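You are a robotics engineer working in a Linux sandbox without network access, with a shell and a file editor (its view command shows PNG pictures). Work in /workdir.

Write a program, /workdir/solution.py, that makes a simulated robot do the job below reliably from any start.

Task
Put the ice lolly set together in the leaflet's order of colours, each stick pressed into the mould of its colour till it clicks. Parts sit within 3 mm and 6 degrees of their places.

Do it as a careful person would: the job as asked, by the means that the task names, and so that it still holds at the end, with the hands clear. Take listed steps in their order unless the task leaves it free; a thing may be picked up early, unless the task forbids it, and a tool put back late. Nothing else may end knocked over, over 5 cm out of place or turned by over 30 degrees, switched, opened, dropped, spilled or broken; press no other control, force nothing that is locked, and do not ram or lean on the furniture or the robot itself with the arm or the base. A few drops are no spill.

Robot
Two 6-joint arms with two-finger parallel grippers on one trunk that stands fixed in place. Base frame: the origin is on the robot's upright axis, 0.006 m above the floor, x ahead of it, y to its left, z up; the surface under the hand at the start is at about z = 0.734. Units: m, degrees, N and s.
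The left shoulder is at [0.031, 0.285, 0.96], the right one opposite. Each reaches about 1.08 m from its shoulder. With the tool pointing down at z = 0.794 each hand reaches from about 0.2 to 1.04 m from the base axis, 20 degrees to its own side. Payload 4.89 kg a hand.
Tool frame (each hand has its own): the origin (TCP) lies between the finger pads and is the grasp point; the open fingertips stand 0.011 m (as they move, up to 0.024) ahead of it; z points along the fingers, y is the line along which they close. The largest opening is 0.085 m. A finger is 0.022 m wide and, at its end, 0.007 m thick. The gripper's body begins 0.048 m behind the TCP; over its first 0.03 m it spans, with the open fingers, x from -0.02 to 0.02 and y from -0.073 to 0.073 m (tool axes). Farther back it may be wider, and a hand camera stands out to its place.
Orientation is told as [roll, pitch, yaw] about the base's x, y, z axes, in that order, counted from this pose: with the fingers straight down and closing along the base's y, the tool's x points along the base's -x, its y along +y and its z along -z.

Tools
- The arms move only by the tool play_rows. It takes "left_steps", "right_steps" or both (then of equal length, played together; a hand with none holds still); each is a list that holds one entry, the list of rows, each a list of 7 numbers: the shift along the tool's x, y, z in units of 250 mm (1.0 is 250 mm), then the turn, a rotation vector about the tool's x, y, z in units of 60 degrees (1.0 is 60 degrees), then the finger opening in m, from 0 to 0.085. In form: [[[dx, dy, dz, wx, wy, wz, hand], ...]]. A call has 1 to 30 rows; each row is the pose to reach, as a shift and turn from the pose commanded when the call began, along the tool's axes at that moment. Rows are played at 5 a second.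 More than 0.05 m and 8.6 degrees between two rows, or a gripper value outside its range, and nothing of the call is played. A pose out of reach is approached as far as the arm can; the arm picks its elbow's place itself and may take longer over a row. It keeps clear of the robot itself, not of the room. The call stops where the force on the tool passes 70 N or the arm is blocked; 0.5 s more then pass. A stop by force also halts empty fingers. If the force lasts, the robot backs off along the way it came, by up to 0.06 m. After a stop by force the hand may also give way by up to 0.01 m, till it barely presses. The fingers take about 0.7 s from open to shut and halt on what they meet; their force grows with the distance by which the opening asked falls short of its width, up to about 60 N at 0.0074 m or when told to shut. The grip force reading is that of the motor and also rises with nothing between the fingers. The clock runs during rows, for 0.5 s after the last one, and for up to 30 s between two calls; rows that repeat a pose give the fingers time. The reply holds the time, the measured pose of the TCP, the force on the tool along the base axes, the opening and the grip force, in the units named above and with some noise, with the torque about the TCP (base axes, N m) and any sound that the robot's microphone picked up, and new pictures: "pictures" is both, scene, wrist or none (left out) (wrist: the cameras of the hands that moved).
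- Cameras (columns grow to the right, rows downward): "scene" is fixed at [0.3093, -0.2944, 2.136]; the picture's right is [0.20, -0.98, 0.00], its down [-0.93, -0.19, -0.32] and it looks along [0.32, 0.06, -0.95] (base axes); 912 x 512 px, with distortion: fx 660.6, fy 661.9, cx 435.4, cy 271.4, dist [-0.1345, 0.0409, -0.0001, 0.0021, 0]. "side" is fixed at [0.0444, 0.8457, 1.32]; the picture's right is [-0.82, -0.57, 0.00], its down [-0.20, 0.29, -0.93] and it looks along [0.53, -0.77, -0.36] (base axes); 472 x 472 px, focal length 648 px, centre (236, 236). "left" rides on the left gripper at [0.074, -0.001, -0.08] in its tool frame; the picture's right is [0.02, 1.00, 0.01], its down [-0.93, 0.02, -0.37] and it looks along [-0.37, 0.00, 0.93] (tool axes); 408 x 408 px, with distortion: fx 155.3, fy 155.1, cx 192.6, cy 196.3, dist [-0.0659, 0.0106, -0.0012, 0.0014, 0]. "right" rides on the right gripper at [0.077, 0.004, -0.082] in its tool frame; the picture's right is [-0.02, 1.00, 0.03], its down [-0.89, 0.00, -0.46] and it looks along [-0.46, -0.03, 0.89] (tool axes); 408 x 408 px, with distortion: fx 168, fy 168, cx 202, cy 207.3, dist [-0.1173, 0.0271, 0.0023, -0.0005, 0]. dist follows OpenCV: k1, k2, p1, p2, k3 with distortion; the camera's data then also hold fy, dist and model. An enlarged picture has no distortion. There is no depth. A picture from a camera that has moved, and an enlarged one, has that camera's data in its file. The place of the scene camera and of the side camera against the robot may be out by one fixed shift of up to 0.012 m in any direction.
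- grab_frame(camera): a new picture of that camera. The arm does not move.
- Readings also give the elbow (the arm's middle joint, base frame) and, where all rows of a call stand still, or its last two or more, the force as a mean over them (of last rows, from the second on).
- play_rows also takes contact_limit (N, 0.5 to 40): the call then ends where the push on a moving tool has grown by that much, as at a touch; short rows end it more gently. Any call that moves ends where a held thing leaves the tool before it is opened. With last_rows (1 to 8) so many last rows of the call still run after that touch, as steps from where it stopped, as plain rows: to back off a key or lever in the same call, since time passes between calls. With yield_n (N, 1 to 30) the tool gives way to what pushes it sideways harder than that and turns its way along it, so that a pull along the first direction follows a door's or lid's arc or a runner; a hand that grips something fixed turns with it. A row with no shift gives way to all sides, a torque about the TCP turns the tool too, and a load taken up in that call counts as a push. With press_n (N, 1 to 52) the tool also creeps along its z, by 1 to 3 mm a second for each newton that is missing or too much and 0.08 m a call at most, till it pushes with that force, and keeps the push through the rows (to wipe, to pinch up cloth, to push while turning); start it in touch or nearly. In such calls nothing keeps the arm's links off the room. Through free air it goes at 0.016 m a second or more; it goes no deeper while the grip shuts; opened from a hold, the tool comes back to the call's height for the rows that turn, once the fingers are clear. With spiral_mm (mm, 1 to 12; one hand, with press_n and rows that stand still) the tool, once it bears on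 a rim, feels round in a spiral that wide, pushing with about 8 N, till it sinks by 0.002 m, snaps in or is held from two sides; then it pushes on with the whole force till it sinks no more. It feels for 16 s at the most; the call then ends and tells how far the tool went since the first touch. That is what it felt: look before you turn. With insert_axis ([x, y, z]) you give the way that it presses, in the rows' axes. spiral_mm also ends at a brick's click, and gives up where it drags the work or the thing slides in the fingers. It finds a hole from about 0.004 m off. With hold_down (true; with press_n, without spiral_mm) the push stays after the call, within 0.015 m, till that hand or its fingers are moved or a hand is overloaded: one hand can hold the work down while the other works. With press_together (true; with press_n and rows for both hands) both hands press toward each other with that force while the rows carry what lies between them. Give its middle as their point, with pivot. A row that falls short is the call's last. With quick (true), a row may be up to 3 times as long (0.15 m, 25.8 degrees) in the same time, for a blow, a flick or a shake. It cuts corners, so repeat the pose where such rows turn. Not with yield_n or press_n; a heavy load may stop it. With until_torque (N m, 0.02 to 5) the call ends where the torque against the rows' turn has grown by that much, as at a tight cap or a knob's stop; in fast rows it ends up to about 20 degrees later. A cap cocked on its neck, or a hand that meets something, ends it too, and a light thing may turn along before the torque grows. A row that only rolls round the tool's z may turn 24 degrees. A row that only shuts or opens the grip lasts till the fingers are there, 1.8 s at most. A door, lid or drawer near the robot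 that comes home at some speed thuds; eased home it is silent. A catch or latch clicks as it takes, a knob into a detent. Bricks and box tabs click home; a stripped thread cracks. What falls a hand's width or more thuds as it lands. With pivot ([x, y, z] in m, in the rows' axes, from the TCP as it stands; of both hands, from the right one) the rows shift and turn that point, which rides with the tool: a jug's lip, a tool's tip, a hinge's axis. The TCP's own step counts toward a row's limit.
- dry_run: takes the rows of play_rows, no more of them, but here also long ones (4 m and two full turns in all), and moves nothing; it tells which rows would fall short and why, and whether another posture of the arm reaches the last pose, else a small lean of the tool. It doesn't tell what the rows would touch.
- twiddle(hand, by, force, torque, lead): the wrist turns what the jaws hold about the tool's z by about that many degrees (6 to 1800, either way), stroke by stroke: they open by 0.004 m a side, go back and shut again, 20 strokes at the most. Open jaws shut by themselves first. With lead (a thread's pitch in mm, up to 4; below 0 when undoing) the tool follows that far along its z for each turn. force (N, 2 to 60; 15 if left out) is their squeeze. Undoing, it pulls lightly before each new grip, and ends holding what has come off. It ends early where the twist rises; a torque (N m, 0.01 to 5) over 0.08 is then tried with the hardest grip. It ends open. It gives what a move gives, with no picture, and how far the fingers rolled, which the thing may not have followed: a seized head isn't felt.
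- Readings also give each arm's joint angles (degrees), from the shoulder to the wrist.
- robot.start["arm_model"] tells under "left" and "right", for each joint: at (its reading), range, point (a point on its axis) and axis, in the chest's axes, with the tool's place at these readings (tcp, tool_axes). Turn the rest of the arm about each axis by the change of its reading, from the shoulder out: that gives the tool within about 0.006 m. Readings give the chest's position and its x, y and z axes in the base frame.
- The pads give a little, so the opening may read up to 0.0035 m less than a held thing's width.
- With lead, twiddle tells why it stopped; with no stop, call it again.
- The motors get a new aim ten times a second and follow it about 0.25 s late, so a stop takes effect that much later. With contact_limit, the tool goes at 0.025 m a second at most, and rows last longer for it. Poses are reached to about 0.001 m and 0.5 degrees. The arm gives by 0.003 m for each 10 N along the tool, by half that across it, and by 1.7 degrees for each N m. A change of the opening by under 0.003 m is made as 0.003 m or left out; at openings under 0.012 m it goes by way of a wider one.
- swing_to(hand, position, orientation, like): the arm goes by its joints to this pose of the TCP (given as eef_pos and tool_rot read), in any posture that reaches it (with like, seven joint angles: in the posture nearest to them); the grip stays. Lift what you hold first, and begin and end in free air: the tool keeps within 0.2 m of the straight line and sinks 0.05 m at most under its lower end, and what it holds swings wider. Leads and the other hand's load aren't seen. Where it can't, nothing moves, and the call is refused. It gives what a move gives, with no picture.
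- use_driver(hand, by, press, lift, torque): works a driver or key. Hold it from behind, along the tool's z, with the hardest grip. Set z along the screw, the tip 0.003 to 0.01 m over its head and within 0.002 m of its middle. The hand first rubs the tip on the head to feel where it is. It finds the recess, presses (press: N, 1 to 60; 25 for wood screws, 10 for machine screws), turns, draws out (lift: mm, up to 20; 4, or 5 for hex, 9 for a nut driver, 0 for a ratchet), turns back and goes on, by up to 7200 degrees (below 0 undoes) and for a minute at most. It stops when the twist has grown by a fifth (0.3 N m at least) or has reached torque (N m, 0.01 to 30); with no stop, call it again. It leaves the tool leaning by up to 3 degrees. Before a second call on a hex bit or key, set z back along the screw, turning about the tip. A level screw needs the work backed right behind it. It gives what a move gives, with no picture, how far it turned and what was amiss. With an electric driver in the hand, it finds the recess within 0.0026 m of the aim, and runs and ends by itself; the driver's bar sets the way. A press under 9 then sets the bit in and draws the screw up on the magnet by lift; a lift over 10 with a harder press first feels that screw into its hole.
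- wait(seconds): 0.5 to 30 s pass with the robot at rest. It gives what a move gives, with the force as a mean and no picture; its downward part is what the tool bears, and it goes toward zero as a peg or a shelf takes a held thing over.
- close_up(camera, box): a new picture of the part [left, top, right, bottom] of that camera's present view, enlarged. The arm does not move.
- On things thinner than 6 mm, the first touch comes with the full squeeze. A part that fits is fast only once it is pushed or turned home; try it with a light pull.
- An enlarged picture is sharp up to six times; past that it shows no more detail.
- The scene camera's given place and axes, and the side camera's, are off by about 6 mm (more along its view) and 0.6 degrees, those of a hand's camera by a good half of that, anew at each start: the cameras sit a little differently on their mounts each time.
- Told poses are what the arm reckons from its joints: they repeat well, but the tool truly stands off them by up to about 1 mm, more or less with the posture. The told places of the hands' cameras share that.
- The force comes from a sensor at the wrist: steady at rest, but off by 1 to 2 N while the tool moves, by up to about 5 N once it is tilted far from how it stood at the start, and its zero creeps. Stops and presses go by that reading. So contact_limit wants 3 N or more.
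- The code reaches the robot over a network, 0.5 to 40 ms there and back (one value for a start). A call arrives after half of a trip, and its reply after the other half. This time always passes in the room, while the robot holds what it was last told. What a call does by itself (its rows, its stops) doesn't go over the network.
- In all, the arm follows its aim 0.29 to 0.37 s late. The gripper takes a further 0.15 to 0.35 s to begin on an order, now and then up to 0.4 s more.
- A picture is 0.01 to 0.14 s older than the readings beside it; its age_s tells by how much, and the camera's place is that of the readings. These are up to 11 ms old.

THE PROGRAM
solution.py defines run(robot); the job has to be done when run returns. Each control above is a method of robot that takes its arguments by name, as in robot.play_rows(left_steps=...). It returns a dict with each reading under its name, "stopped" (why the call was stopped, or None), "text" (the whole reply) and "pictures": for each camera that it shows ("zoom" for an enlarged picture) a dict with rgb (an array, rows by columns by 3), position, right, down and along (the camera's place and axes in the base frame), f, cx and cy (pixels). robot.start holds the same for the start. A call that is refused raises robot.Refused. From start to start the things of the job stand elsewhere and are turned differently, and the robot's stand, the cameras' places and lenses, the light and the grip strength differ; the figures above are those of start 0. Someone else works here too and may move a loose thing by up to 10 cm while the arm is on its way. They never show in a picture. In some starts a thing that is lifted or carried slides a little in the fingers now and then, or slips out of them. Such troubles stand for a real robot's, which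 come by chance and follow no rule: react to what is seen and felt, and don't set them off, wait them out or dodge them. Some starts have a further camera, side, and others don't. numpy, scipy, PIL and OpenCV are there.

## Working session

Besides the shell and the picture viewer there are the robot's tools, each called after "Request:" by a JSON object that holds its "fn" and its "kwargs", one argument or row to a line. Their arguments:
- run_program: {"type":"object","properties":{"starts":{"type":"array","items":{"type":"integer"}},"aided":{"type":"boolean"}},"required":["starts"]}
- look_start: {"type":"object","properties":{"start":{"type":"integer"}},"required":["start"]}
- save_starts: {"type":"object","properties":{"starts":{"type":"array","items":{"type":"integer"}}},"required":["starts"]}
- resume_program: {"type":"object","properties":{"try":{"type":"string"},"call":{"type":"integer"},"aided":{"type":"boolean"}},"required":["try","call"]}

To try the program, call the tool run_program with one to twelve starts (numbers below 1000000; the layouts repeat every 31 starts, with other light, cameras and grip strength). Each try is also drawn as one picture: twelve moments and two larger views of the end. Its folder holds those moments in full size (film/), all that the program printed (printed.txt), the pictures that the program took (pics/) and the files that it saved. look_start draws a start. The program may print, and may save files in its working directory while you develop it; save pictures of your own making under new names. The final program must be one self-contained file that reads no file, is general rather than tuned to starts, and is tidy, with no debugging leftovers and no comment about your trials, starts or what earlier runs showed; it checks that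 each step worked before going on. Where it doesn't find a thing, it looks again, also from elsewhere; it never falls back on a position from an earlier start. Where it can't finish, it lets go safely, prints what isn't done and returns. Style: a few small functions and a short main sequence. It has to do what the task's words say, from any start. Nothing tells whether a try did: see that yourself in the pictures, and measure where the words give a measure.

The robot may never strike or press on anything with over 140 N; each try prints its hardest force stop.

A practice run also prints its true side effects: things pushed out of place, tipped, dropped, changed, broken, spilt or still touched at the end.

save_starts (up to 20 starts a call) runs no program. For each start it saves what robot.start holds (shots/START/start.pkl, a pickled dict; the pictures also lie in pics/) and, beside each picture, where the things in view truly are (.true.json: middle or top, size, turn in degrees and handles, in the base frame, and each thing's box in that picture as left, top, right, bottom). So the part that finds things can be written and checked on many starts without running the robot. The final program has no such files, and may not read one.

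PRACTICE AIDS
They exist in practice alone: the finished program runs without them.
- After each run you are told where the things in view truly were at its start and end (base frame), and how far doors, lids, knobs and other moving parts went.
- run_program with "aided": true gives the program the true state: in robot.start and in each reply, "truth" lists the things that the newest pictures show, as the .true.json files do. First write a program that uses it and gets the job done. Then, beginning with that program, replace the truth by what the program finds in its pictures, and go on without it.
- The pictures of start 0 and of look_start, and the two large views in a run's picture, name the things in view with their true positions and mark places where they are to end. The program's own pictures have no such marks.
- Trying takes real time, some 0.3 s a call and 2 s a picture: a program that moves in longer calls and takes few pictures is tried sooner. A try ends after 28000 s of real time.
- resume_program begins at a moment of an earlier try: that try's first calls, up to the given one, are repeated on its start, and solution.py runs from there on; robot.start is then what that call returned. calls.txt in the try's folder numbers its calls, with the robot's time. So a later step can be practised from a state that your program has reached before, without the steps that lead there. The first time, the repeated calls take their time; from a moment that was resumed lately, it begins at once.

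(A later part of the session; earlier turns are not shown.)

```bash
cd /workdir && cat src/30_vision.py src/40_bench.py
```

```text
# ---------------------------------------------------------------- pictures

def told_pose(picture):
    return pose(picture["position"], np.transpose([picture[k] for k in ("right", "down", "along")]))


def sample(image, pixels):
    pixels = np.float32(pixels)
    return cv2.remap(image, pixels[..., 0], pixels[..., 1], cv2.INTER_LINEAR)


def edge_field(rgb):
    """The squared colour gradient with its angle doubled, so that both polarities look alike."""
    smooth = cv2.GaussianBlur(np.sqrt(rgb + 0.03), (0, 0), 0.8)
    dx, dy = cv2.Scharr(smooth, -1, 1, 0) / 32, cv2.Scharr(smooth, -1, 0, 1) / 32
    return np.dstack([dot(dx, dx) - dot(dy, dy), 2 * dot(dx, dy)])


def strength(field, angle):
    """How strong an edge is whose normal has that angle."""
    return np.sqrt(np.maximum(field[..., 0] * np.cos(2 * angle) + field[..., 1] * np.sin(2 * angle), 0))


def hue_gap(hue, reference):
    return (hue - reference + 180) % 360 - 180


class View:
    """A close-up with the pose of its camera."""

    def __init__(self, camera, picture, fingers=()):
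        self.camera, self.told, self.fingers = camera, told_pose(picture), list(fingers)
        self.focal, self.centre = picture["f"], np.array([picture["cx"], picture["cy"]])
        self.raw = np.float32(picture["rgb"]) / 255
        self.edges = edge_field(self.raw)
        self.grain = 0.003 + 2 * np.sqrt(np.median(norm(self.edges[::4, ::4], axis=2)))

    @property
    def place(self):
        return self.told @ self.camera.error

    @property
    def eye(self):
        return self.place[:3, 3]

    def project(self, points):
        local = apply(inv(self.place), points)
        return self.centre + self.focal * local[..., :2] / np.maximum(local[..., 2:], MM)

    def flat(self, plane, half_width, half_height, cell):
        """The picture as if it were painted on a plane, in cells of a given size."""
        xs, ys = (cell * np.arange(-round(h / cell), round(h / cell) + 1) for h in (half_width, half_height))
        grid = np.dstack(np.broadcast_arrays(xs, ys[:, None], 0))
        blur = 0.35 * cell * self.focal / norm(plane[:3, 3] - self.eye)
        return sample(cv2.GaussianBlur(self.raw, (0, 0), blur), self.project(apply(plane, grid)))

    def colours(self, points):
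        return sample(self.raw, self.project(points)[None])

    def visible(self, thing, others=()):
        """The indices of the thing's edge samples that should show."""
        shape = thing.shape
        ray = thing.inward(self.eye) - shape.points
        first, second = dot(ray, shape.first) > 0, dot(ray, shape.second) > 0
        shown = np.flatnonzero((first != second) | (shape.sharp & first))
        points = thing.outward(shape.probes[shown])
        pixels = self.project(points)
        keep = ((pixels > 3) & (pixels < np.array(self.raw.shape[1::-1]) - 4)).all(1)
        for other in [thing, *others, *self.fingers]:
            keep[keep] = ~other.hides(points[keep], self.eye)
        return shown[keep]


class Camera:
    """A camera, fixed or on an arm, with its mounting error and its white balance."""

    def __init__(self, robot, name, arm=None):
        self.robot, self.name, self.arm = robot, name, arm
        self.frame = robot.start["pictures"].get(name) or robot.grab_frame(camera=name)["pictures"][name]
        self.mount = inv(arm.place) @ told_pose(self.frame) if arm else told_pose(self.frame)
        self.error, self.gains, self.hues = np.eye(4), np.ones(3), dict(HUES)

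    @property
    def place(self):
        return (self.arm.place if self.arm else np.eye(4)) @ self.mount @ self.error

    def tones(self, rgb):
        """Hue, saturation and overexposure of pixels. Overexposure turns warm hues toward yellow."""
        hue, saturation, _ = cv2.split(cv2.cvtColor(np.float32(rgb * self.gains), cv2.COLOR_RGB2HSV))
        return hue, saturation, ramp(rgb.max(2), 0.88, 0.98)

    def likeness(self, rgb, colour):
        """How much each pixel looks like a colour, from 0 to 1."""
        hue, saturation, glare = self.tones(rgb)
        if colour == "grey":
            return ramp(-saturation, -0.35, -0.2) * rgb.any(2)
        if colour == "pale blue":
            return ramp(-abs(hue - 190), -70, -45) * ramp(saturation, 0.01, 0.06)
        off = hue_gap(hue, self.hues[colour])
        if HUES[colour] < 60:
            return ramp(8 * glare - abs(off - 8 * glare), -15, -9) * ramp(saturation, 0.3, 0.85)
        return ramp(-abs(off), -35, -20) * ramp(saturation, 0.2, 0.4)

    def close_up(self, box):
        picture = self.robot.close_up(camera=self.name, box=[int(v) for v in box])["pictures"]["zoom"]
        return View(self, picture, [gripper(self.arm.place, self.arm.width, False)] if self.arm else [])

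    def overview(self):
        return self.close_up([0, 0, *self.frame["rgb"].shape[1::-1]])

    def look(self, point, radius):
        """A close-up of what lies within a radius of a point."""
        frame, local = self.frame, apply(inv(self.place), point)
        depth, size = max(local[2], 0.02), np.array(frame["rgb"].shape[1::-1])
        k1, k2 = (0, 0) if frame.get("dist") is None else frame["dist"][:2]
        square = min(norm(local[:2] / depth) ** 2, 3)
        pixel = frame["f"] * local[:2] / depth * (1 + k1 * square + k2 * square ** 2) + (frame["cx"], frame["cy"])
        half = np.clip(frame["f"] * radius / depth, size.min() / 12, size.min() / 2)
        pixel = np.clip(pixel, half, size - half)
        return self.close_up([*(pixel - half), *(pixel + half)])


# ---------------------------------------------------------------- fitting shapes to pictures

Match = namedtuple("Match", "view thing shown pixels normals weights")
Freedom = namedtuple("Freedom", "doubt effect change")


def match(view, thing, shown, reach):
    """For each shown edge sample, the picture's edge that lies within reach of it."""
    points = thing.outward(thing.shape.points[shown])
    pixels = view.project(points)
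    along = unit(view.project(points + MM * thing.shape.tangents[shown] @ thing.place[:3, :3].T) - pixels)
    normals = along[:, ::-1] * (1, -1)
    span = max(3, round(reach * view.focal / norm(thing.middle - view.eye)))
    offsets = np.arange(-span - 1, span + 2)
    lines = pixels[:, None] + offsets[:, None] * normals[:, None]
    profile = strength(sample(view.edges, lines), np.arctan2(normals[:, 1:], normals[:, :1]))
    before, here, after = profile[:, :-2], profile[:, 1:-1], profile[:, 2:]
    quality = ((here > before) & (here >= after)) * here ** 2 / (here + view.grain) ** 2
    best = np.arange(len(shown)), (quality * np.exp(-(offsets[1:-1] / span) ** 2)).argmax(1)
    fraction = (after - before)[best] / (2 * (2 * here - before - after)[best] + 1e-9)
    found = pixels + normals * (best[1] - span + np.clip(fraction, -0.5, 0.5))[:, None]
    return Match(view, thing, shown, found, normals, ramp(quality[best], 0.1, 0.5))


def misfit(found):
    """The matched points, how far each lies off its edge, and the direction in which that grows."""
    view, place = found.view, found.view.place
    points = found.thing.outward(found.thing.shape.points[found.shown])
    across = np.c_[found.normals, dot(found.normals, view.centre - found.pixels) / view.focal]
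    across = unit(across) @ place[:3, :3].T
    return points, dot(points - place[:3, 3], across), across


def agreement(matches, tolerance):
    """The share of the shown edges that the pictures bear out."""
    lengths = np.concatenate([m.thing.shape.lengths[m.shown] for m in matches])
    hits = np.concatenate([m.weights * np.exp(-(misfit(m)[1] / tolerance) ** 2) for m in matches])
    return lengths @ hits / (lengths.sum() + 0.01)


def rigid(concerns, frame, change, shift_doubt, turn_doubt):
    """The freedom to shift (mm) and turn (degrees) in a frame, for the matches that it concerns."""
    def effect(found, points, across):
        lever = np.cross(points - frame(found)[:3, 3], across)
        return np.c_[across @ frame(found)[:3, :3], lever @ frame(found)[:3, :3]] * concerns(found)
    return Freedom(np.r_[np.ones(3) * shift_doubt * MM, np.ones(3) * np.radians(turn_doubt)], effect, change)


def movable(things, shift_doubt, turn_doubt, frame=None):
    """The freedom of things to move as one."""
    frame = pose(things[0].middle) if frame is None else frame

    def change(step):
        for thing in things:
            thing.place = frame @ twisted(step) @ inv(frame) @ thing.place
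    return rigid(lambda m: m.thing in things, lambda m: frame, change, shift_doubt, turn_doubt)


def resizable(things, doubt):
    """The freedom of things to grow by one common share."""
    def effect(found, points, across):
        return dot(points - found.thing.place[:3, 3], across)[:, None] * (found.thing in things)

    def change(step):
        for thing in things:
            thing.size *= 1 + step[0]
    return Freedom(np.array([doubt]), effect, change)


def mounting(camera, shift_doubt, turn_doubt):
    """The freedom of a camera to sit off its told pose in all its views."""
    def change(step):
        camera.error = camera.error @ inv(twisted(step))
    return rigid(lambda m: m.view.camera is camera, lambda m: m.view.place, change, shift_doubt, turn_doubt)


def standpoint(view, shift_doubt, turn_doubt):
    """The freedom of one view to have been taken a little off its told pose."""
    def change(step):
        view.told = view.told @ inv(twisted(step))
    return rigid(lambda m: m.view is view, lambda m: view.place, change, shift_doubt, turn_doubt)


def adjust(freedoms, reaches, matcher):
    """Robust least squares on the freedoms, with matches that are taken anew for each reach."""
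    doubt = np.concatenate([freedom.doubt for freedom in freedoms])
    ends = np.cumsum([len(freedom.doubt) for freedom in freedoms])
    total = np.zeros(len(doubt))
    for reach in reaches:
        matches = matcher(reach * MM)
        for spread in (reach / 2 * MM, reach / 4 * MM):
            normal, slope = np.eye(len(doubt)), total.copy()
            for found in matches:
                points, off, across = misfit(found)
                effect = np.hstack([freedom.effect(found, points, across) for freedom in freedoms]) * doubt
                weights = 0.1 * found.weights * spread ** 2 / (spread ** 2 + off ** 2) ** 2
                normal += effect.T * weights @ effect
                slope += effect.T * weights @ off
            step = -np.linalg.solve(normal, slope)
            total += step
            for freedom, part in zip(freedoms, np.split(step * doubt, ends)):
                freedom.change(part)


def fit(things, view, freedoms, others, reaches=(4, 3, 2, 1.5, 1, 1)):
    """Move the things onto their edges in a view. Gives the agreement and the last matches."""
    def matcher(reach):
        shown = [view.visible(thing, [t for t in [*things, *others] if t is not thing]) for thing in things]
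        return [match(view, thing, samples, reach) for thing, samples in zip(things, shown) if len(samples)]
    adjust(freedoms, reaches, matcher)
    matches = matcher(reaches[-1] * MM)
    return agreement(matches, 0.7 * reaches[-1] * MM) if matches else 0, matches


def search(view, guesses, reach, cell, others=(), taken=()):
    """Slide each guess over the table to where its outline and colour suit best; the best first.

    The others may hide it, and the colour of what is taken does not count for it.
    """
    plane, eye = pose(np.median(guesses[0].outward(guesses[0].shape.points), 0)), view.eye
    slack, half = round(reach / cell), round((reach + 1.4 * max(g.shape.radius for g in guesses)) / cell)
    image = view.flat(plane, half * cell, half * cell, cell)
    field = edge_field(image)
    size = np.sqrt(norm(field, axis=2)) + 1e-6
    maps = [(strength(field, k * np.pi / 12) / size) ** 12 * size / (size + 0.012) for k in range(12)]
    maps = [cv2.blur(cv2.dilate(np.float32(m), np.ones((3, 3))), (3, 3)) for m in maps]
    maps = np.uint8(255 * np.array(maps + [view.camera.likeness(image, guesses[0].colour)]))
    windows = np.lib.stride_tricks.sliding_window_view(maps, (2 * slack + 1,) * 2, axis=(1, 2))

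    def on_plane(points):
        return (eye + (points - eye) * (plane[2, 3] - eye[2]) / (points[:, 2:] - eye[2]) - plane[:3, 3]) / cell

    def mean(layers, cells):
        columns, rows = np.clip(np.rint(cells[:, :2]).astype(int) + half - slack, 0, 2 * (half - slack)).T
        return windows[layers, rows, columns].sum(0, np.uint16) / (255.0 * len(rows))

    for thing in taken:
        cells = np.int32(on_plane(thing.outward(thing.shape.points))[:, :2] + half)
        cv2.fillConvexPoly(maps[12], cv2.convexHull(cells), 0)
    results = []
    for guess in guesses:
        shape, shown = guess.shape, view.visible(guess, others)
        if len(shown) > 20:
            shown = shown[::len(shown) // 150 + 1]
            cells = on_plane(guess.outward(shape.points[shown]))
            along = on_plane(guess.outward(shape.points[shown] + MM * shape.tangents[shown])) - cells
            layers = np.rint(np.arctan2(along[:, 0], -along[:, 1]) * 12 / np.pi).astype(int) % 12
            score = mean(layers, cells) + 0.5 * mean(12, on_plane(guess.outward(shape.inner[shown[::3]])))
            row, column = np.unravel_index(score.argmax(), score.shape)
            place = shift((column - slack) * cell, (row - slack) * cell) @ guess.place
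            results.append((score[row, column], guess.at(place)))
    return sorted(results, key=lambda result: -result[0])


# ---------------------------------------------------------------- finding things on the table

FIXTURES = {"rack": "grey", "mould board": "grey", "leaflet": "grey", "stand": "pale blue", "stick board": "grey"}

# The tilts and rolls in which parts come to rest.
RESTS = {"mould": [(0, 0), (86, 0), (86, 90)],
         "stick": [(0, 0), (104, 0), (75, 0), (112, 90), (65, 90), (100, 45), (100, -45)]}


def resting(kind, colour, size, spot):
    """A part in all its ways of resting on a spot."""
    guesses = []
    for tilt, roll in RESTS[kind]:
        part = Thing(kind, turn("y", tilt) @ turn("z", roll), size, colour)
        grounded = shift(*-part.middle[:2], -part.points[:, 2].min()) @ part.place
        guesses += [part.at(pose(spot) @ turn("z", yaw) @ grounded) for yaw in range(0, 360 if tilt else 180, 10)]
    return guesses


def spun(thing, yaw):
    return thing.at(pose(thing.middle) @ turn("z", yaw) @ pose(-thing.middle) @ thing.place)


def best_of(results):
    return max(results, key=lambda result: result[0], default=(0, None))


def upright(thing):
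    return thing.place[2, 2] > 0.97


def along_ray(view, point, height):
    """The point at a height that a view shows in the same place as the given one."""
    return view.eye + (point - view.eye) * (height - view.eye[2]) / (point[2] - view.eye[2])


def colour_gaps(view, part, others):
    """How far the colour that a part shows is from each of the six; under 1 it may be the same."""
    rgb = view.colours(part.outward(part.shape.inner[view.visible(part, others)]))
    hue, saturation, glare = view.camera.tones(rgb)
    weights = (1.1 - glare) * (saturation * rgb.max(2)) ** 2 + 1e-9
    mean = np.average(np.exp(1j * np.radians(hue - 8 * glare)), weights=weights)
    pale = abs(mean) < 0.6 or np.median(saturation) < 0.2
    return {colour: abs(hue_gap(np.angle(mean, deg=True), reference)) / (20 if HUES[colour] < 60 else 40) + pale
            for colour, reference in view.camera.hues.items()}


def refine(part, view, others):
    """The best fit of a part from its pose, from that tilted and from its mirror image, with its score."""
    axes, ray = part.place[:3, :3], unit(part.middle - view.eye)
    starts = [axes]
    if not upright(part):
        starts += [axes @ turn(axis, angle)[:3, :3] for axis in "xyz" for angle in (-12, 12)]
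        starts += [(np.eye(3) - 2 * np.outer(ray, ray)) @ axes * (-1, 1, 1)]
    results = []
    for start in starts:
        trial = part.at(pose(part.middle, start) @ pose(-part.size * part.shape.middle))
        freedom = movable([trial], 4, (3, 3, 8) if upright(part) else 15)
        results.append((fit([trial], view, [freedom], others, (4, 3, 2, 2, 1.5, 1.5, 1, 1))[0], trial))
    return best_of(results)


def settle(view, guess, others, reach, size_doubt=0):
    """Fit a large thing to a close-up from a rough guess. Gives the score, the thing and its matches."""
    nearby = search(view, [spun(guess, yaw) for yaw in range(-4, 5)], reach, 2 * MM, others)
    thing = best_of(nearby)[1] or guess.at(guess.place)
    freedoms = [movable([thing], (20, 20, 4 * (thing.kind == "rack")), 4 if thing.kind == "leaflet" else (0, 0, 4)),
                movable([thing], 0, 2 * (thing.kind == "rack")), resizable([thing], size_doubt)]
    score, matches = fit([thing], view, freedoms, others, (7, 5, 4, 3, 2, 1.5, 1.5))
    return score, thing, matches


def balance(view, board):
    """Set the white balance of a view's camera from the grey top of a board."""
    top = MM * np.array([(x, y, 46) for x in range(-110, 111, 10) for y in (-55, 0, 55)])
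    grey = np.median(view.colours(board.outward(top))[0], 0) + 1e-3
    view.camera.gains = grey.mean() / grey


def facing(view, stand):
    """The stand, turned so that the side with the dark stripe and lettering is its front."""
    lettering = MM * np.array([(x, y, 14) for x in range(-42, 43) for y in (-43, -38, -36, -34)])
    return max([stand, spun(stand, 180)], key=lambda turned: view.colours(turned.outward(lettering)).mean(2).std())


def read_order(camera, leaflet):
    """The colours, with their hues, from left to right in the leaflet's view from above; or None."""
    cell = 0.5 * MM
    panel = leaflet.place @ shift(0.151 * leaflet.size, 0.063 * leaflet.size)
    image = camera.look(panel[:3, 3], 0.08).flat(panel, 0.06 * leaflet.size, 0.02, cell * leaflet.size)
    hue, saturation, _ = camera.tones(cv2.blur(image, (10, 20)))
    columns = np.arange(30, 90)[:, None] + round(12 * MM / cell) * np.arange(6)
    vivid = saturation[:, columns].mean(2)
    row, first = np.unravel_index(vivid.argmax(), vivid.shape)
    hue, saturation = hue[row, columns[first]], saturation[row, columns[first]]
    off = abs(hue_gap(hue[:, None], np.array(list(HUES.values()))))
    patches, colours = linear_sum_assignment(off ** 2)
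    if off[patches, colours].max() < 35 and saturation.min() > 0.2:
        return {list(HUES)[k]: shade for k, shade in zip(colours, hue)}
    return None


class Bench:
    """Where the things on the table were last seen, and which of them are put together."""

    def __init__(self, level):
        self.level, self.size, self.size_doubt = level, None, 0.03
        self.things, self.built, self.order = {}, [], None

    def besides(self, *things):
        return [thing for thing in self.things.values() if thing not in things]

    def obstacles(self, *but):
        return self.besides(*but) + [Thing("table", shift(z=self.level))]

    def assembly(self):
        return [self.things["stand"], *self.built]

    def seat(self, part):
        """The pose in which a part belongs."""
        if part.kind == "rack":
            bearer, x, z = "stand", 0, POST_TOP
        elif part.kind == "mould":
            bearer, x, z = "rack", SLOTS[list(self.order).index(part.colour)], RACK_TOP - COLLAR
        else:
            bearer, x, z = f"{part.colour} mould", 0, MOULD_TOP - GUARD
        return self.things[bearer].place @ pose(np.array([x, 0, z]) * MM * self.size)

    def centre_of(self, view):
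        return along_ray(view, view.eye + view.place[:3, 2], self.level)

    def find_fixture(self, overview, kind):
        """Search a whole picture for a large thing. Gives it with its matches in a close-up, or None."""
        spot = pose(self.centre_of(overview)) @ shift(z=0.02 * (kind == "rack"))
        if kind == "leaflet":
            guesses = [Thing(kind, spot @ shift(0.15) @ turn("z", yaw) @ turn("x", 60), 1, FIXTURES[kind])
                       for yaw in range(-126, -53, 3)]
        else:
            guesses = [Thing(kind, spot @ turn("z", yaw), size, FIXTURES[kind])
                       for yaw in range(0, 360 if "board" in kind else 180, 4)
                       for size in ([self.size] if self.size else np.arange(0.91, 1.11, 0.03))]
        others = self.besides(self.things.get(kind), *self.built * (kind == "stand"))
        for _, guess in search(overview, guesses, 0.55, 5 * MM, taken=others)[:10:2]:
            view = overview.camera.look(guess.middle, guess.shape.radius + 0.02)
            score, thing, matches = best_of(settle(view, spun(guess, flip), others, 0.03, self.size_doubt)
                                            for flip in ([0, 180] if kind == "stick board" else [0]))
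            if score > 0.45:
                return facing(view, thing) if kind == "stand" else thing, matches
        return None

    def spots(self, overview, colours):
        """Places where something of a part's size and of one of the colours may be, the likeliest first."""
        cell, centre = 4 * MM, self.centre_of(overview) + (0, 0, 0.03)
        image = overview.flat(pose(centre), 0.6, 0.8, cell)
        busy = ramp(cv2.GaussianBlur(np.sqrt(norm(edge_field(image), axis=2)), (0, 0), 4), 0.01, 0.035)
        disc = cv2.getStructuringElement(cv2.MORPH_ELLIPSE, (19, 19))
        peaks = []
        for colour in colours:
            alike = cv2.GaussianBlur(overview.camera.likeness(image, colour), (0, 0), 1.5)
            table = np.percentile(alike[125:275, 75:200], 70)
            alike = cv2.morphologyEx(ramp(alike, table, 1.01), cv2.MORPH_TOPHAT, disc) * busy
            while alike.max() > 0.05:
                row, column = np.unravel_index(alike.argmax(), alike.shape)
                peaks.append((alike.max(), centre + (column * cell - 0.6, row * cell - 0.8, 0), colour))
                cv2.circle(alike, (int(column), int(row)), 10, 0, -1)
        return [peak[1:] for peak in sorted(peaks, key=lambda peak: -peak[0]) if 0.25 < peak[1][0] < 1.22]

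    def recognise(self, view, spot, kind, colour, others):
        """The best fit of a part near a spot, on the table or on what stands there, with its score."""
        tops = [(thing, thing.points[:, 2].max()) for thing in others]
        levels = [top for thing, top in tops if thing.gap(along_ray(view, spot, top)[None]) < 3 * MM]
        guesses = []
        for level in [self.level + 3 * MM] + levels:
            ground = along_ray(view, spot, level + 0.03) - (0, 0, 0.03)
            guesses += search(view, resting(kind, colour, self.size, ground), 0.05, 1.5 * MM, others)[:10]
        results = []
        for _, part in sorted(guesses, key=lambda guess: -guess[0])[:10]:
            score, _ = fit([part], view, [movable([part], (6, 6, 3), (3, 3, 8) if upright(part) else 12)], others)
            solid = part.points[part.shape.points[:, 2] >= 0.05 * upright(part)]
            if all(thing.gap(solid) > -8 * MM and norm(thing.middle - part.middle) > 0.012 for thing in others):
                results.append((score, part))
        score, part = best_of(results)
        return refine(part, view, others) if score > 0.4 else (0, None)

    def find_parts(self, overview):
        """Search a whole picture for the parts that are not known."""
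        wanted = {kind: [colour for colour in HUES if f"{colour} {kind}" not in self.things] for kind in RESTS}
        found, others, looks = {kind: [] for kind in RESTS}, self.besides(), 0
        for spot, colour in self.spots(overview, sorted({*wanted["mould"], *wanted["stick"]})):
            if looks > 30 or all(sum(f[0] > 0.7 for f in found[kind]) >= len(wanted[kind]) for kind in RESTS):
                break
            around = along_ray(overview, spot, self.level) + 8 * MM * np.array(ring(2, 2, 0))
            if not any(t.hides(around, overview.eye).any() for t in others if t.kind in (*RESTS, "leaflet")):
                view, looks = overview.camera.look(spot, 0.09), looks + 1
                score, part = best_of(self.recognise(view, spot, kind, colour, others) for kind in RESTS)
                if score > 0.55:
                    gaps = colour_gaps(view, part, others)
                    if any(gaps[colour] < 1 for colour in wanted[part.kind]):
                        found[part.kind].append((score, part, gaps))
                        others.append(part)
        for kind in RESTS:
            self.name_parts(found[kind], wanted[kind])

    def name_parts(self, found, colours):
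        """Share out the colours among the parts found."""
        costs = [[min(gaps[colour], 2) ** 2 - 5 * score for colour in colours] for score, _, gaps in found]
        for row, column in zip(*linear_sum_assignment(np.reshape(costs, (len(found), len(colours))))):
            _, part, gaps = found[row]
            if gaps[colours[column]] < 1:
                part.colour = colours[column]
                self.things[str(part)] = part

    def move_stand(self, place):
        """The stand is seen at a new pose, and with it all that is built on it."""
        motion = place @ inv(self.things["stand"].place)
        for thing in self.assembly():
            thing.place = motion @ thing.place

    def follow_stand(self, view, reach=0.015):
        """Update the pose of the assembly from a view; False if it is not near where it was."""
        stand, others = self.things["stand"], self.besides(*self.assembly())
        trials = [thing.at(thing.place) for thing in self.assembly()]
        lead = trials[min(1, len(self.built))]
        _, rough = best_of(search(view, [spun(lead, yaw) for yaw in (0, -2, 2)], reach, 1.5 * MM,
                                  others + trials[2:]))
        results = []
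        for motion in [np.eye(4)] + ([rough.place @ inv(lead.place)] if rough else []):
            moved = [trial.at(motion @ trial.place) for trial in trials]
            score, _ = fit(moved, view, [movable(moved, (5, 5, 1), (0, 0, 3))], others, (3, 2, 2, 1.5, 1.5, 1.2))
            results.append((score, moved[0]))
        score, stand = best_of(results)
        if score > 0.45:
            self.move_stand(stand.place)
        return score > 0.45

    def follow(self, camera, thing):
        """Update the pose of a loose thing from a close-up; False if it is not near where it was."""
        view, others = camera.look(thing.middle, thing.shape.radius + 0.02), self.besides(thing)
        if thing.kind == "stand":
            return self.follow_stand(view)
        if thing.kind in FIXTURES:
            score, found, _ = settle(view, thing, others, 0.02)
        else:
            rough = search(view, [spun(thing, yaw) for yaw in (0, -8, 8)], 0.015, MM, others)[:1]
            score, found = best_of(refine(guess, view, others) for guess in [thing] + [r[1] for r in rough])
            score *= score > 0.55 and colour_gaps(view, found, others)[thing.colour] < 1.2
        if score > 0.45:
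            thing.place = found.place
        return score > 0.45

    def missing(self):
        names = [*FIXTURES] + [f"{colour} {kind}" for kind in RESTS for colour in HUES]
        return [name for name in names if name not in self.things]
```

```bash
cd /workdir && cat src/50_arm.py src/60_grasps.py
```

```text
# ---------------------------------------------------------------- arms

UPPER_ARM, FOREARM, WRIST_ASIDE, WRIST_AHEAD, HAND = 0.425, 0.392, 0.134, 0.1, 0.242
SHOULDER = np.array([0.06, 0.42, 0.96])
JOINT_LIMITS = np.array([[-100, 100], [-60, 110], [6, 158], [-40, 250], [15, 165], [-172, 172]])
MIRRORS = {"left": np.eye(4), "right": np.diag([1.0, -1, 1, 1])}
HOME = pose((0.33, 0.45, 1.03)) @ DOWN
WIDE_OPEN = 0.085


def joints_for(side, places):
    """The joint angles for tool poses, elbow up; not a number where they are out of reach."""
    places = MIRRORS[side] @ places @ MIRRORS[side]
    x, z = places[..., :3, 0], places[..., :3, 2]
    wrist = places[..., :3, 3] - HAND * z - SHOULDER
    with np.errstate(invalid="ignore"):
        pan = np.arctan2(wrist[..., 1], wrist[..., 0]) + np.arcsin(WRIST_ASIDE / norm(wrist[..., :2], axis=-1))
        out = np.stack([np.cos(pan), np.sin(pan), 0 * pan], -1)
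        aside = np.cross((0, 0, 1), out)
        ahead = unit(np.cross(z, aside))
        far, high = dot(wrist - WRIST_AHEAD * ahead, out), (wrist - WRIST_AHEAD * ahead)[..., 2]
        elbow = np.arccos((far ** 2 + high ** 2 - UPPER_ARM ** 2 - FOREARM ** 2) / (2 * UPPER_ARM * FOREARM))
        lift = np.arctan2(far, high) - np.arctan2(FOREARM * np.sin(elbow), UPPER_ARM + FOREARM * np.cos(elbow))
        bend = lift + elbow + np.arctan2(ahead[..., 2], dot(ahead, out))
        roll = np.arctan2(dot(np.cross(ahead, x), z), -dot(ahead, x))
        return np.degrees(np.stack([-pan, lift, elbow, bend, np.arccos(-dot(z, aside)), roll], -1))


def place_for(side, joints):
    pan, lift, elbow, bend, swing, roll = joints
    place = (pose(SHOULDER) @ turn("z", -pan) @ turn("y", lift) @ shift(z=UPPER_ARM) @ turn("y", elbow)
             @ shift(z=FOREARM) @ turn("y", -bend) @ shift(WRIST_AHEAD, -WRIST_ASIDE) @ turn("x", swing - 90)
             @ turn("z", roll) @ shift(z=-HAND) @ DOWN)
    return MIRRORS[side] @ place @ MIRRORS[side]


def strain(side, places):
    """A cost that grows near the joints' limits and is infinite beyond them."""
    joints = joints_for(side, places)
    room = np.minimum(joints - JOINT_LIMITS[:, 0], JOINT_LIMITS[:, 1] - joints)
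    cost = dot((1 - ramp(room, 0, np.array([20, 20, 25, 30, 30, 15]))) ** 2, (1, 1, 3, 2, 2, 2))
    return np.where((room > 0).all(-1), cost, np.inf)


def rows_between(start, goal, stride=0.045):
    twist = twist_of(inv(start) @ goal)
    return max(norm(twist[:3]) / stride, np.degrees(norm(twist[3:])) / 8)


def sweep(side, start, goal):
    """Tool poses along the straight way of the joints, each at most one row from the last."""
    ends = joints_for(side, np.array([start, goal]))
    for count in itertools.count(int(rows_between(start, goal)) + 1):
        places = [place_for(side, joints) for joints in np.linspace(*ends, count + 1)]
        if all(rows_between(a, b) <= 1 for a, b in zip(places, places[1:])):
            return places[1:]


class Arm:
    """One arm with its camera and what it holds."""

    def __init__(self, robot, side):
        self.robot, self.side, self.home = robot, side, MIRRORS[side] @ HOME @ MIRRORS[side]
        self.opening, self.part, self.grasp = WIDE_OPEN, None, None
        self.update(robot.start)
        self.camera = Camera(robot, side, self)

    def update(self, reply):
        roll, pitch, yaw = reply[f"{self.side}_tool_rot"]
        self.place = pose(reply[f"{self.side}_eef_pos"]) @ turn("z", yaw) @ turn("y", pitch) @ turn("x", roll)
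        self.width = reply[f"{self.side}_grip_width"]
        if self.part:
            self.part.place = self.place @ inv(self.grasp.hold)

    def play(self, places, **options):
        """Move through tool poses; a held part that is gone afterwards is trouble."""
        twists = [twist_of(inv(self.place) @ place) for place in places]
        rows = [np.r_[twist[:3] / 0.25, np.degrees(twist[3:]) / 60, self.opening].tolist() for twist in twists]
        try:
            reply = self.robot.play_rows(**{f"{self.side}_steps": [rows]}, **options)
        except self.robot.Refused as refusal:
            raise Trouble(f"a move was refused: {refusal}") from refusal
        self.update(reply)
        if self.part and self.width < min(self.grasp.width - 2.5 * MM, self.opening + 1.5 * MM):
            part, self.part = self.part, None
            raise Trouble(f"the {part} slipped out of the fingers")
        return reply

    def trace(self, places):
        """Move through any number of poses in free air, and come to rest."""
        places = places + places[-1:]
        for first in range(0, len(places), 21):
            chunk = places[first:first + 21]
            reply = self.play(chunk)
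            if rows_between(self.place, chunk[-1]) > 0.5:
                raise Trouble(f"the {self.side} arm stopped short: {reply['stopped']}")

    def line(self, goal, stride=0.03):
        """Tool poses along a straight line."""
        count, twist = int(rows_between(self.place, goal, stride)) + 1, twist_of(inv(self.place) @ goal)
        return [self.place @ twisted(twist * (k + 1) / count) for k in range(count)]

    def slide(self, goal, stride=0.03):
        self.trace(self.line(goal, stride))

    def feel(self, goal, limit):
        """Go slowly toward a pose; True if something was touched on the way."""
        return bool(self.play(self.line(goal, max(4 * MM, norm((goal - self.place)[:3, 3]) / 25)),
                              contact_limit=limit)["stopped"])

    def spread(self, opening):
        if opening != self.opening:
            self.opening = opening
            self.play([self.place])

    def close_on(self, part, grasp):
        self.spread(max(0, grasp.width - 8 * MM))
        if abs(self.width - grasp.width) > 2 * MM:
            width = self.width
            self.let_go()
            raise Trouble(f"the fingers shut to {width / MM:.1f} mm, not on the {part}")
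        self.part, self.grasp = part, grasp

    def let_go(self, room=5 * MM):
        """Open a little and back away along the fingers."""
        self.part = None
        self.spread(min(WIDE_OPEN, max(self.width + 2 * room, 0.014)))
        self.slide(self.place @ shift(z=-0.05), 0.02)

    def raised(self, place, height):
        """A pose like the given one but at a height, drawn in toward the shoulder as far as needed."""
        inward = unit((MIRRORS[self.side][:3, :3] @ SHOULDER - place[:3, 3]) * (1, 1, 0))
        for pull in np.arange(0, 0.3, 0.01):
            higher = pose(pull * inward + (0, 0, max(0, height - place[2, 3]))) @ place
            if joints_for(self.side, higher)[2] > 20:
                return higher
        return place

    def travel(self, goal, obstacles):
        """Go to a pose by the most direct way that keeps the hand and its load off the obstacles."""
        def room(place):
            load = [self.part.at(place @ inv(self.grasp.hold))] if self.part else []
            return min(clearance(thing, obstacles, 0.025) for thing in [gripper(place, opening)] + load)

        if rows_between(self.place, goal) < 0.06:
            return
        opening, obstacles = max(self.opening, self.width), [thing for thing in obstacles if thing is not self.part]
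        ends = [(self.place, room(self.place)), (goal, room(goal))]
        routes = [[]] + [[self.raised(end, height) for end, _ in ends] for height in (0.92, 1.0, 1.08)]
        routes += [[route[0], self.home, route[1]] for route in routes[2:]]
        best = (-np.inf, [])
        for route in routes:
            stops = [self.place, *route, goal]
            if np.isfinite(joints_for(self.side, np.array(stops))).all():
                places = [place for a, b in zip(stops, stops[1:]) if rows_between(a, b) > 0.01
                          for place in sweep(self.side, a, b)]
                spare = min(room(place) - min(0.024, *(gap - 2 * MM + 0.2 * norm((place - end)[:3, 3])
                                                       for end, gap in ends)) for place in places)
                best = best_of([best, (spare, places)])
                if spare >= 0:
                    break
        if best[0] < -0.012:
            raise Trouble(f"the {self.side} arm finds no clear way")
        self.trace(best[1])


# ---------------------------------------------------------------- choosing grasps

Grasp = namedtuple("Grasp", "top width cost hold")

# Where parts may be gripped: whether by the top end, the point (x, z), the turn of the closing line
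# from the part's y, the width there, how far the fingertips may go past the point, and a cost.
SITES = {
    "rack": [(True, (x, 4), 0, RACK_WIDTH, (9, 5), abs(x) / 25) for x in (0, -15, 15, -30, 30)]
            + [(True, (0, 4), 90, 17, (9, 6), 1)],
    "mould": [(True, (0, 73), 0, 47, (7, 3), 0), (True, (0, 73), 90, 27, (7, 3), 0.1),
              (False, (0, 32), 0, 40, (7, 4), 0), (False, (0, 32), 90, 20, (9, 4), 0),
              (False, (0, 44), 0, 40, (7, 4), 0.5), (False, (0, 44), 90, 20, (9, 4), 0.5)],
    "stick": [(True, (0, 76), 90, 11.5, (13, 8, 4), 0), (True, (0, 76), 0, 21, (13, 8, 4), 1),
              (False, (0, 24), 0, 10, (9, 5), 0), (False, (0, 24), 90, 3.6, (9, 5), 0.2),
              (False, (0, 14), 0, 10, (9, 5), 0.5), (False, (0, 30), 0, 10, (9, 5), 0.3),
              (False, (0, 48), 0, 47, (8, 4), 1.5), (False, (0, 48), 90, 27, (8, 4), 1.5)],
}
# How far above its seat a part hovers, and how far it is lifted to be clear of where it lay.
HOVER = {"rack": 0.03, "mould": 0.08, "stick": 0.065}
HAND_OVER_COST = 2


@lru_cache(None)
def grasps(kind, size):
    """All ways to hold a part; hold is the tool's pose in the part's frame."""
    result = []
    for top, (x, z), across, width, depths, cost in SITES[kind]:
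        width *= size * MM
        for flip, lean, depth in itertools.product((0, 180), range(-180, 180, 10), depths):
            if abs(lean) <= 130 if top else abs(lean) >= 60:
                hold = (shift(x * size * MM, 0, z * size * MM) @ turn("z", across + flip) @ turn("y", lean) @ DOWN
                        @ shift(z=depth * MM - fingertip(width)))
                crowding = 0 if top else max(0, 90 - abs(lean)) / 20
                result.append(Grasp(top, width, cost + crowding + (depths[0] - depth) / 10, hold))
    return result


def cheapest(options, surcharge):
    """The least cost and its item among (cost, item) options; surcharges are reckoned only as needed."""
    best = (np.inf, None)
    for cost, item in sorted(options, key=lambda option: option[0]):
        if cost >= best[0]:
            break
        best = min(best, (cost + surcharge(item), item), key=lambda option: option[0])
    return best


def finger_room(place, width, obstacles):
    """A cost for how tight it is round a hand at a pose, and how far each finger should stand off."""
    options = []
    for room in (6 * MM, 3 * MM, 1.5 * MM):
        closing = fingertip(width) - fingertip(width + 2 * room)
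        gap = clearance(gripper(place @ shift(z=max(closing, 0)), width + 2 * room), obstacles, 4 * MM)
        if gap > 0:
            gap = min(clearance(gripper(place @ shift(z=-back), width + 2 * room), obstacles, gap)
                      for back in (0.015, 0.035))
        options.append((4 * (1 - min(gap, room) / (4 * MM)) ** 2 if gap > 0.3 * MM else np.inf, -room))
        if not -5 * MM < gap < room / 2:
            break
    return min(options)[0], -min(options)[1]


def slant(places):
    """The angle of the tool against straight down."""
    return np.degrees(np.arccos(np.clip(-places[..., 2, 2], -1, 1)))


def seatings(bench, side, part, choices):
    """For each grasp and each way round, the cost of seating a part with it, obstacles aside."""
    options = []
    for seat in (bench.seat(part), bench.seat(part) @ turn("z", 180)):
        places = seat @ np.array([grasp.hold for grasp in choices])
        costs = (strain(side, places) + strain(side, shift(z=HOVER[part.kind]) @ places)) / 2
        costs += np.where(slant(places) < 52, (slant(places) / 25) ** 2, np.inf)
        options += [(cost + grasp.cost, (grasp, seat)) for cost, grasp in zip(costs, choices) if grasp.top]
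    return [option for option in options if option[0] < np.inf]


def seating_room(bench, part, grasp, seat):
    return finger_room(seat @ grasp.hold, grasp.width, bench.obstacles(part))


def best_seating(bench, side, part, choices):
    return cheapest(seatings(bench, side, part, choices), lambda item: seating_room(bench, part, *item)[0])


def plan_pick(bench, arms, part, shunned):
    """The arm and grasp that take a part up and, directly or by hand-overs, lead to its seat best."""
    choices, obstacles = grasps(part.kind, bench.size), bench.obstacles()
    places = part.place @ np.array([grasp.hold for grasp in choices])
    onward = {arm: best_seating(bench, arm.side, part, choices)[0] for arm in arms}
    options = []
    for arm, other in itertools.permutations(arms):
        costs = sum(strain(arm.side, p) for p in (places, places @ shift(z=-0.07), shift(z=0.07) @ places)) / 3
        costs += np.where(slant(places) < 65, (slant(places) / 35) ** 2, np.inf)
        costs += abs(joints_for(arm.side, places) - joints_for(arm.side, arm.place)).max(1) / 300
        for cost, grasp in zip(costs, choices):
            if cost < np.inf:
                cost += sum(2 for failed in shunned if rows_between(failed.hold, grasp.hold, 5 * MM) < 2)
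                options += [(cost + extra, (arm, grasp, seat))
                            for extra, (_, seat) in (seatings(bench, arm.side, part, [grasp]) if grasp.top else ())]
                if part.kind != "rack":
                    extra = 2 * HAND_OVER_COST + onward[arm] if grasp.top else HAND_OVER_COST + onward[other]
                    options.append((cost + grasp.cost + extra, (arm, grasp, None)))

    def surcharge(item):
        arm, grasp, seat = item
        cost = finger_room(part.place @ grasp.hold, grasp.width, obstacles)[0]
        if cost < np.inf:
            eye = (part.place @ grasp.hold @ shift(z=-0.07) @ arm.camera.mount)[:3, 3]
            cost += 2 * np.any([thing.hides(part.points[::20], eye) for thing in bench.besides(part)], 0).mean()
            cost += 0 if seat is None else seating_room(bench, part, grasp, seat)[0]
        return cost

    _, choice = cheapest(options, surcharge)
    if not choice:
        raise Trouble(f"no hand can get at the {part}")
    return choice[:2]


def plan_hand_over(bench, giver, taker):
    """The taker's grasp, and the pose in which the giver holds the part out to it."""
    part, held = giver.part, giver.grasp
    choices = [grasp for grasp in grasps(part.kind, bench.size)
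               if grasp.top != held.top and grasp.hold[:3, 2] @ held.hold[:3, 2] < 0.3]
    if held.top:
        options = [(grasp.cost + abs(grasp.hold[:3, 2] @ held.hold[:3, 2] + 0.3), (grasp, None)) for grasp in choices]
    else:
        options = seatings(bench, taker.side, part, choices)
    obstacles, best = [gripper(held.hold, held.width + 0.01), part.at(np.eye(4))], {}

    def surcharge(item):
        grasp, seat = item
        cost = finger_room(grasp.hold, grasp.width, obstacles)[0]
        if cost < np.inf:
            best[id(item)] = meeting(bench, giver, taker, grasp, seat)
            cost += best[id(item)][0] + (0 if seat is None else seating_room(bench, part, grasp, seat)[0])
        return cost

    _, choice = cheapest(options, surcharge)
    if not choice:
        raise Trouble(f"the {part} can't be passed to the other hand")
    return choice[0], best[id(choice)][1]


@lru_cache(None)
def attitudes():
    """Tool orientations from straight down to level."""
    return np.array([turn("z", heading) @ turn("y", lean) @ turn("z", roll) @ DOWN for lean in range(10, 91, 10)
                     for heading in range(0, 360, 15) for roll in range(0, 360, 15)])


def meeting(bench, giver, taker, grasp, seat):
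    """The easiest pose for a part between two hands, each on its own side, with its cost."""
    spot = (0.5, 0, bench.level + 0.16)
    while min(thing.gap(np.array([spot]), 0.15) for thing in bench.besides(giver.part)) < 0.14:
        spot += np.array([0, 0, 0.02])
    giving = pose(spot) @ attitudes()
    taking = giving @ inv(giver.grasp.hold) @ grasp.hold
    apart = (taking - giving)[:, 1, 2] * MIRRORS[giver.side][1, 1] * HAND
    usable = (apart > 0.24) & (slant(taking) < 95)
    giving, taking = giving[usable], taking[usable]
    costs = strain(giver.side, giving) + strain(taker.side, taking) + strain(taker.side, taking @ shift(z=-0.08))
    costs += strain(giver.side, giving @ shift(z=-0.05)) + 5 * np.maximum(0, 0.32 - apart[usable])
    costs += (slant(giving) / 120) ** 2 + (slant(taking) / 120) ** 2
    onward = [] if seat is None else [(taker, taking, seat @ grasp.hold)]
    for arm, places, other_end in [(giver, giving, giver.place), (taker, taking, taker.place)] + onward:
        costs += abs(joints_for(arm.side, places) - joints_for(arm.side, other_end)).max(1) / 500
    if not np.isfinite(costs).any():
        return np.inf, None
    return np.nanmin(costs), giving[np.nanargmin(costs)] @ inv(giver.grasp.hold)
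```

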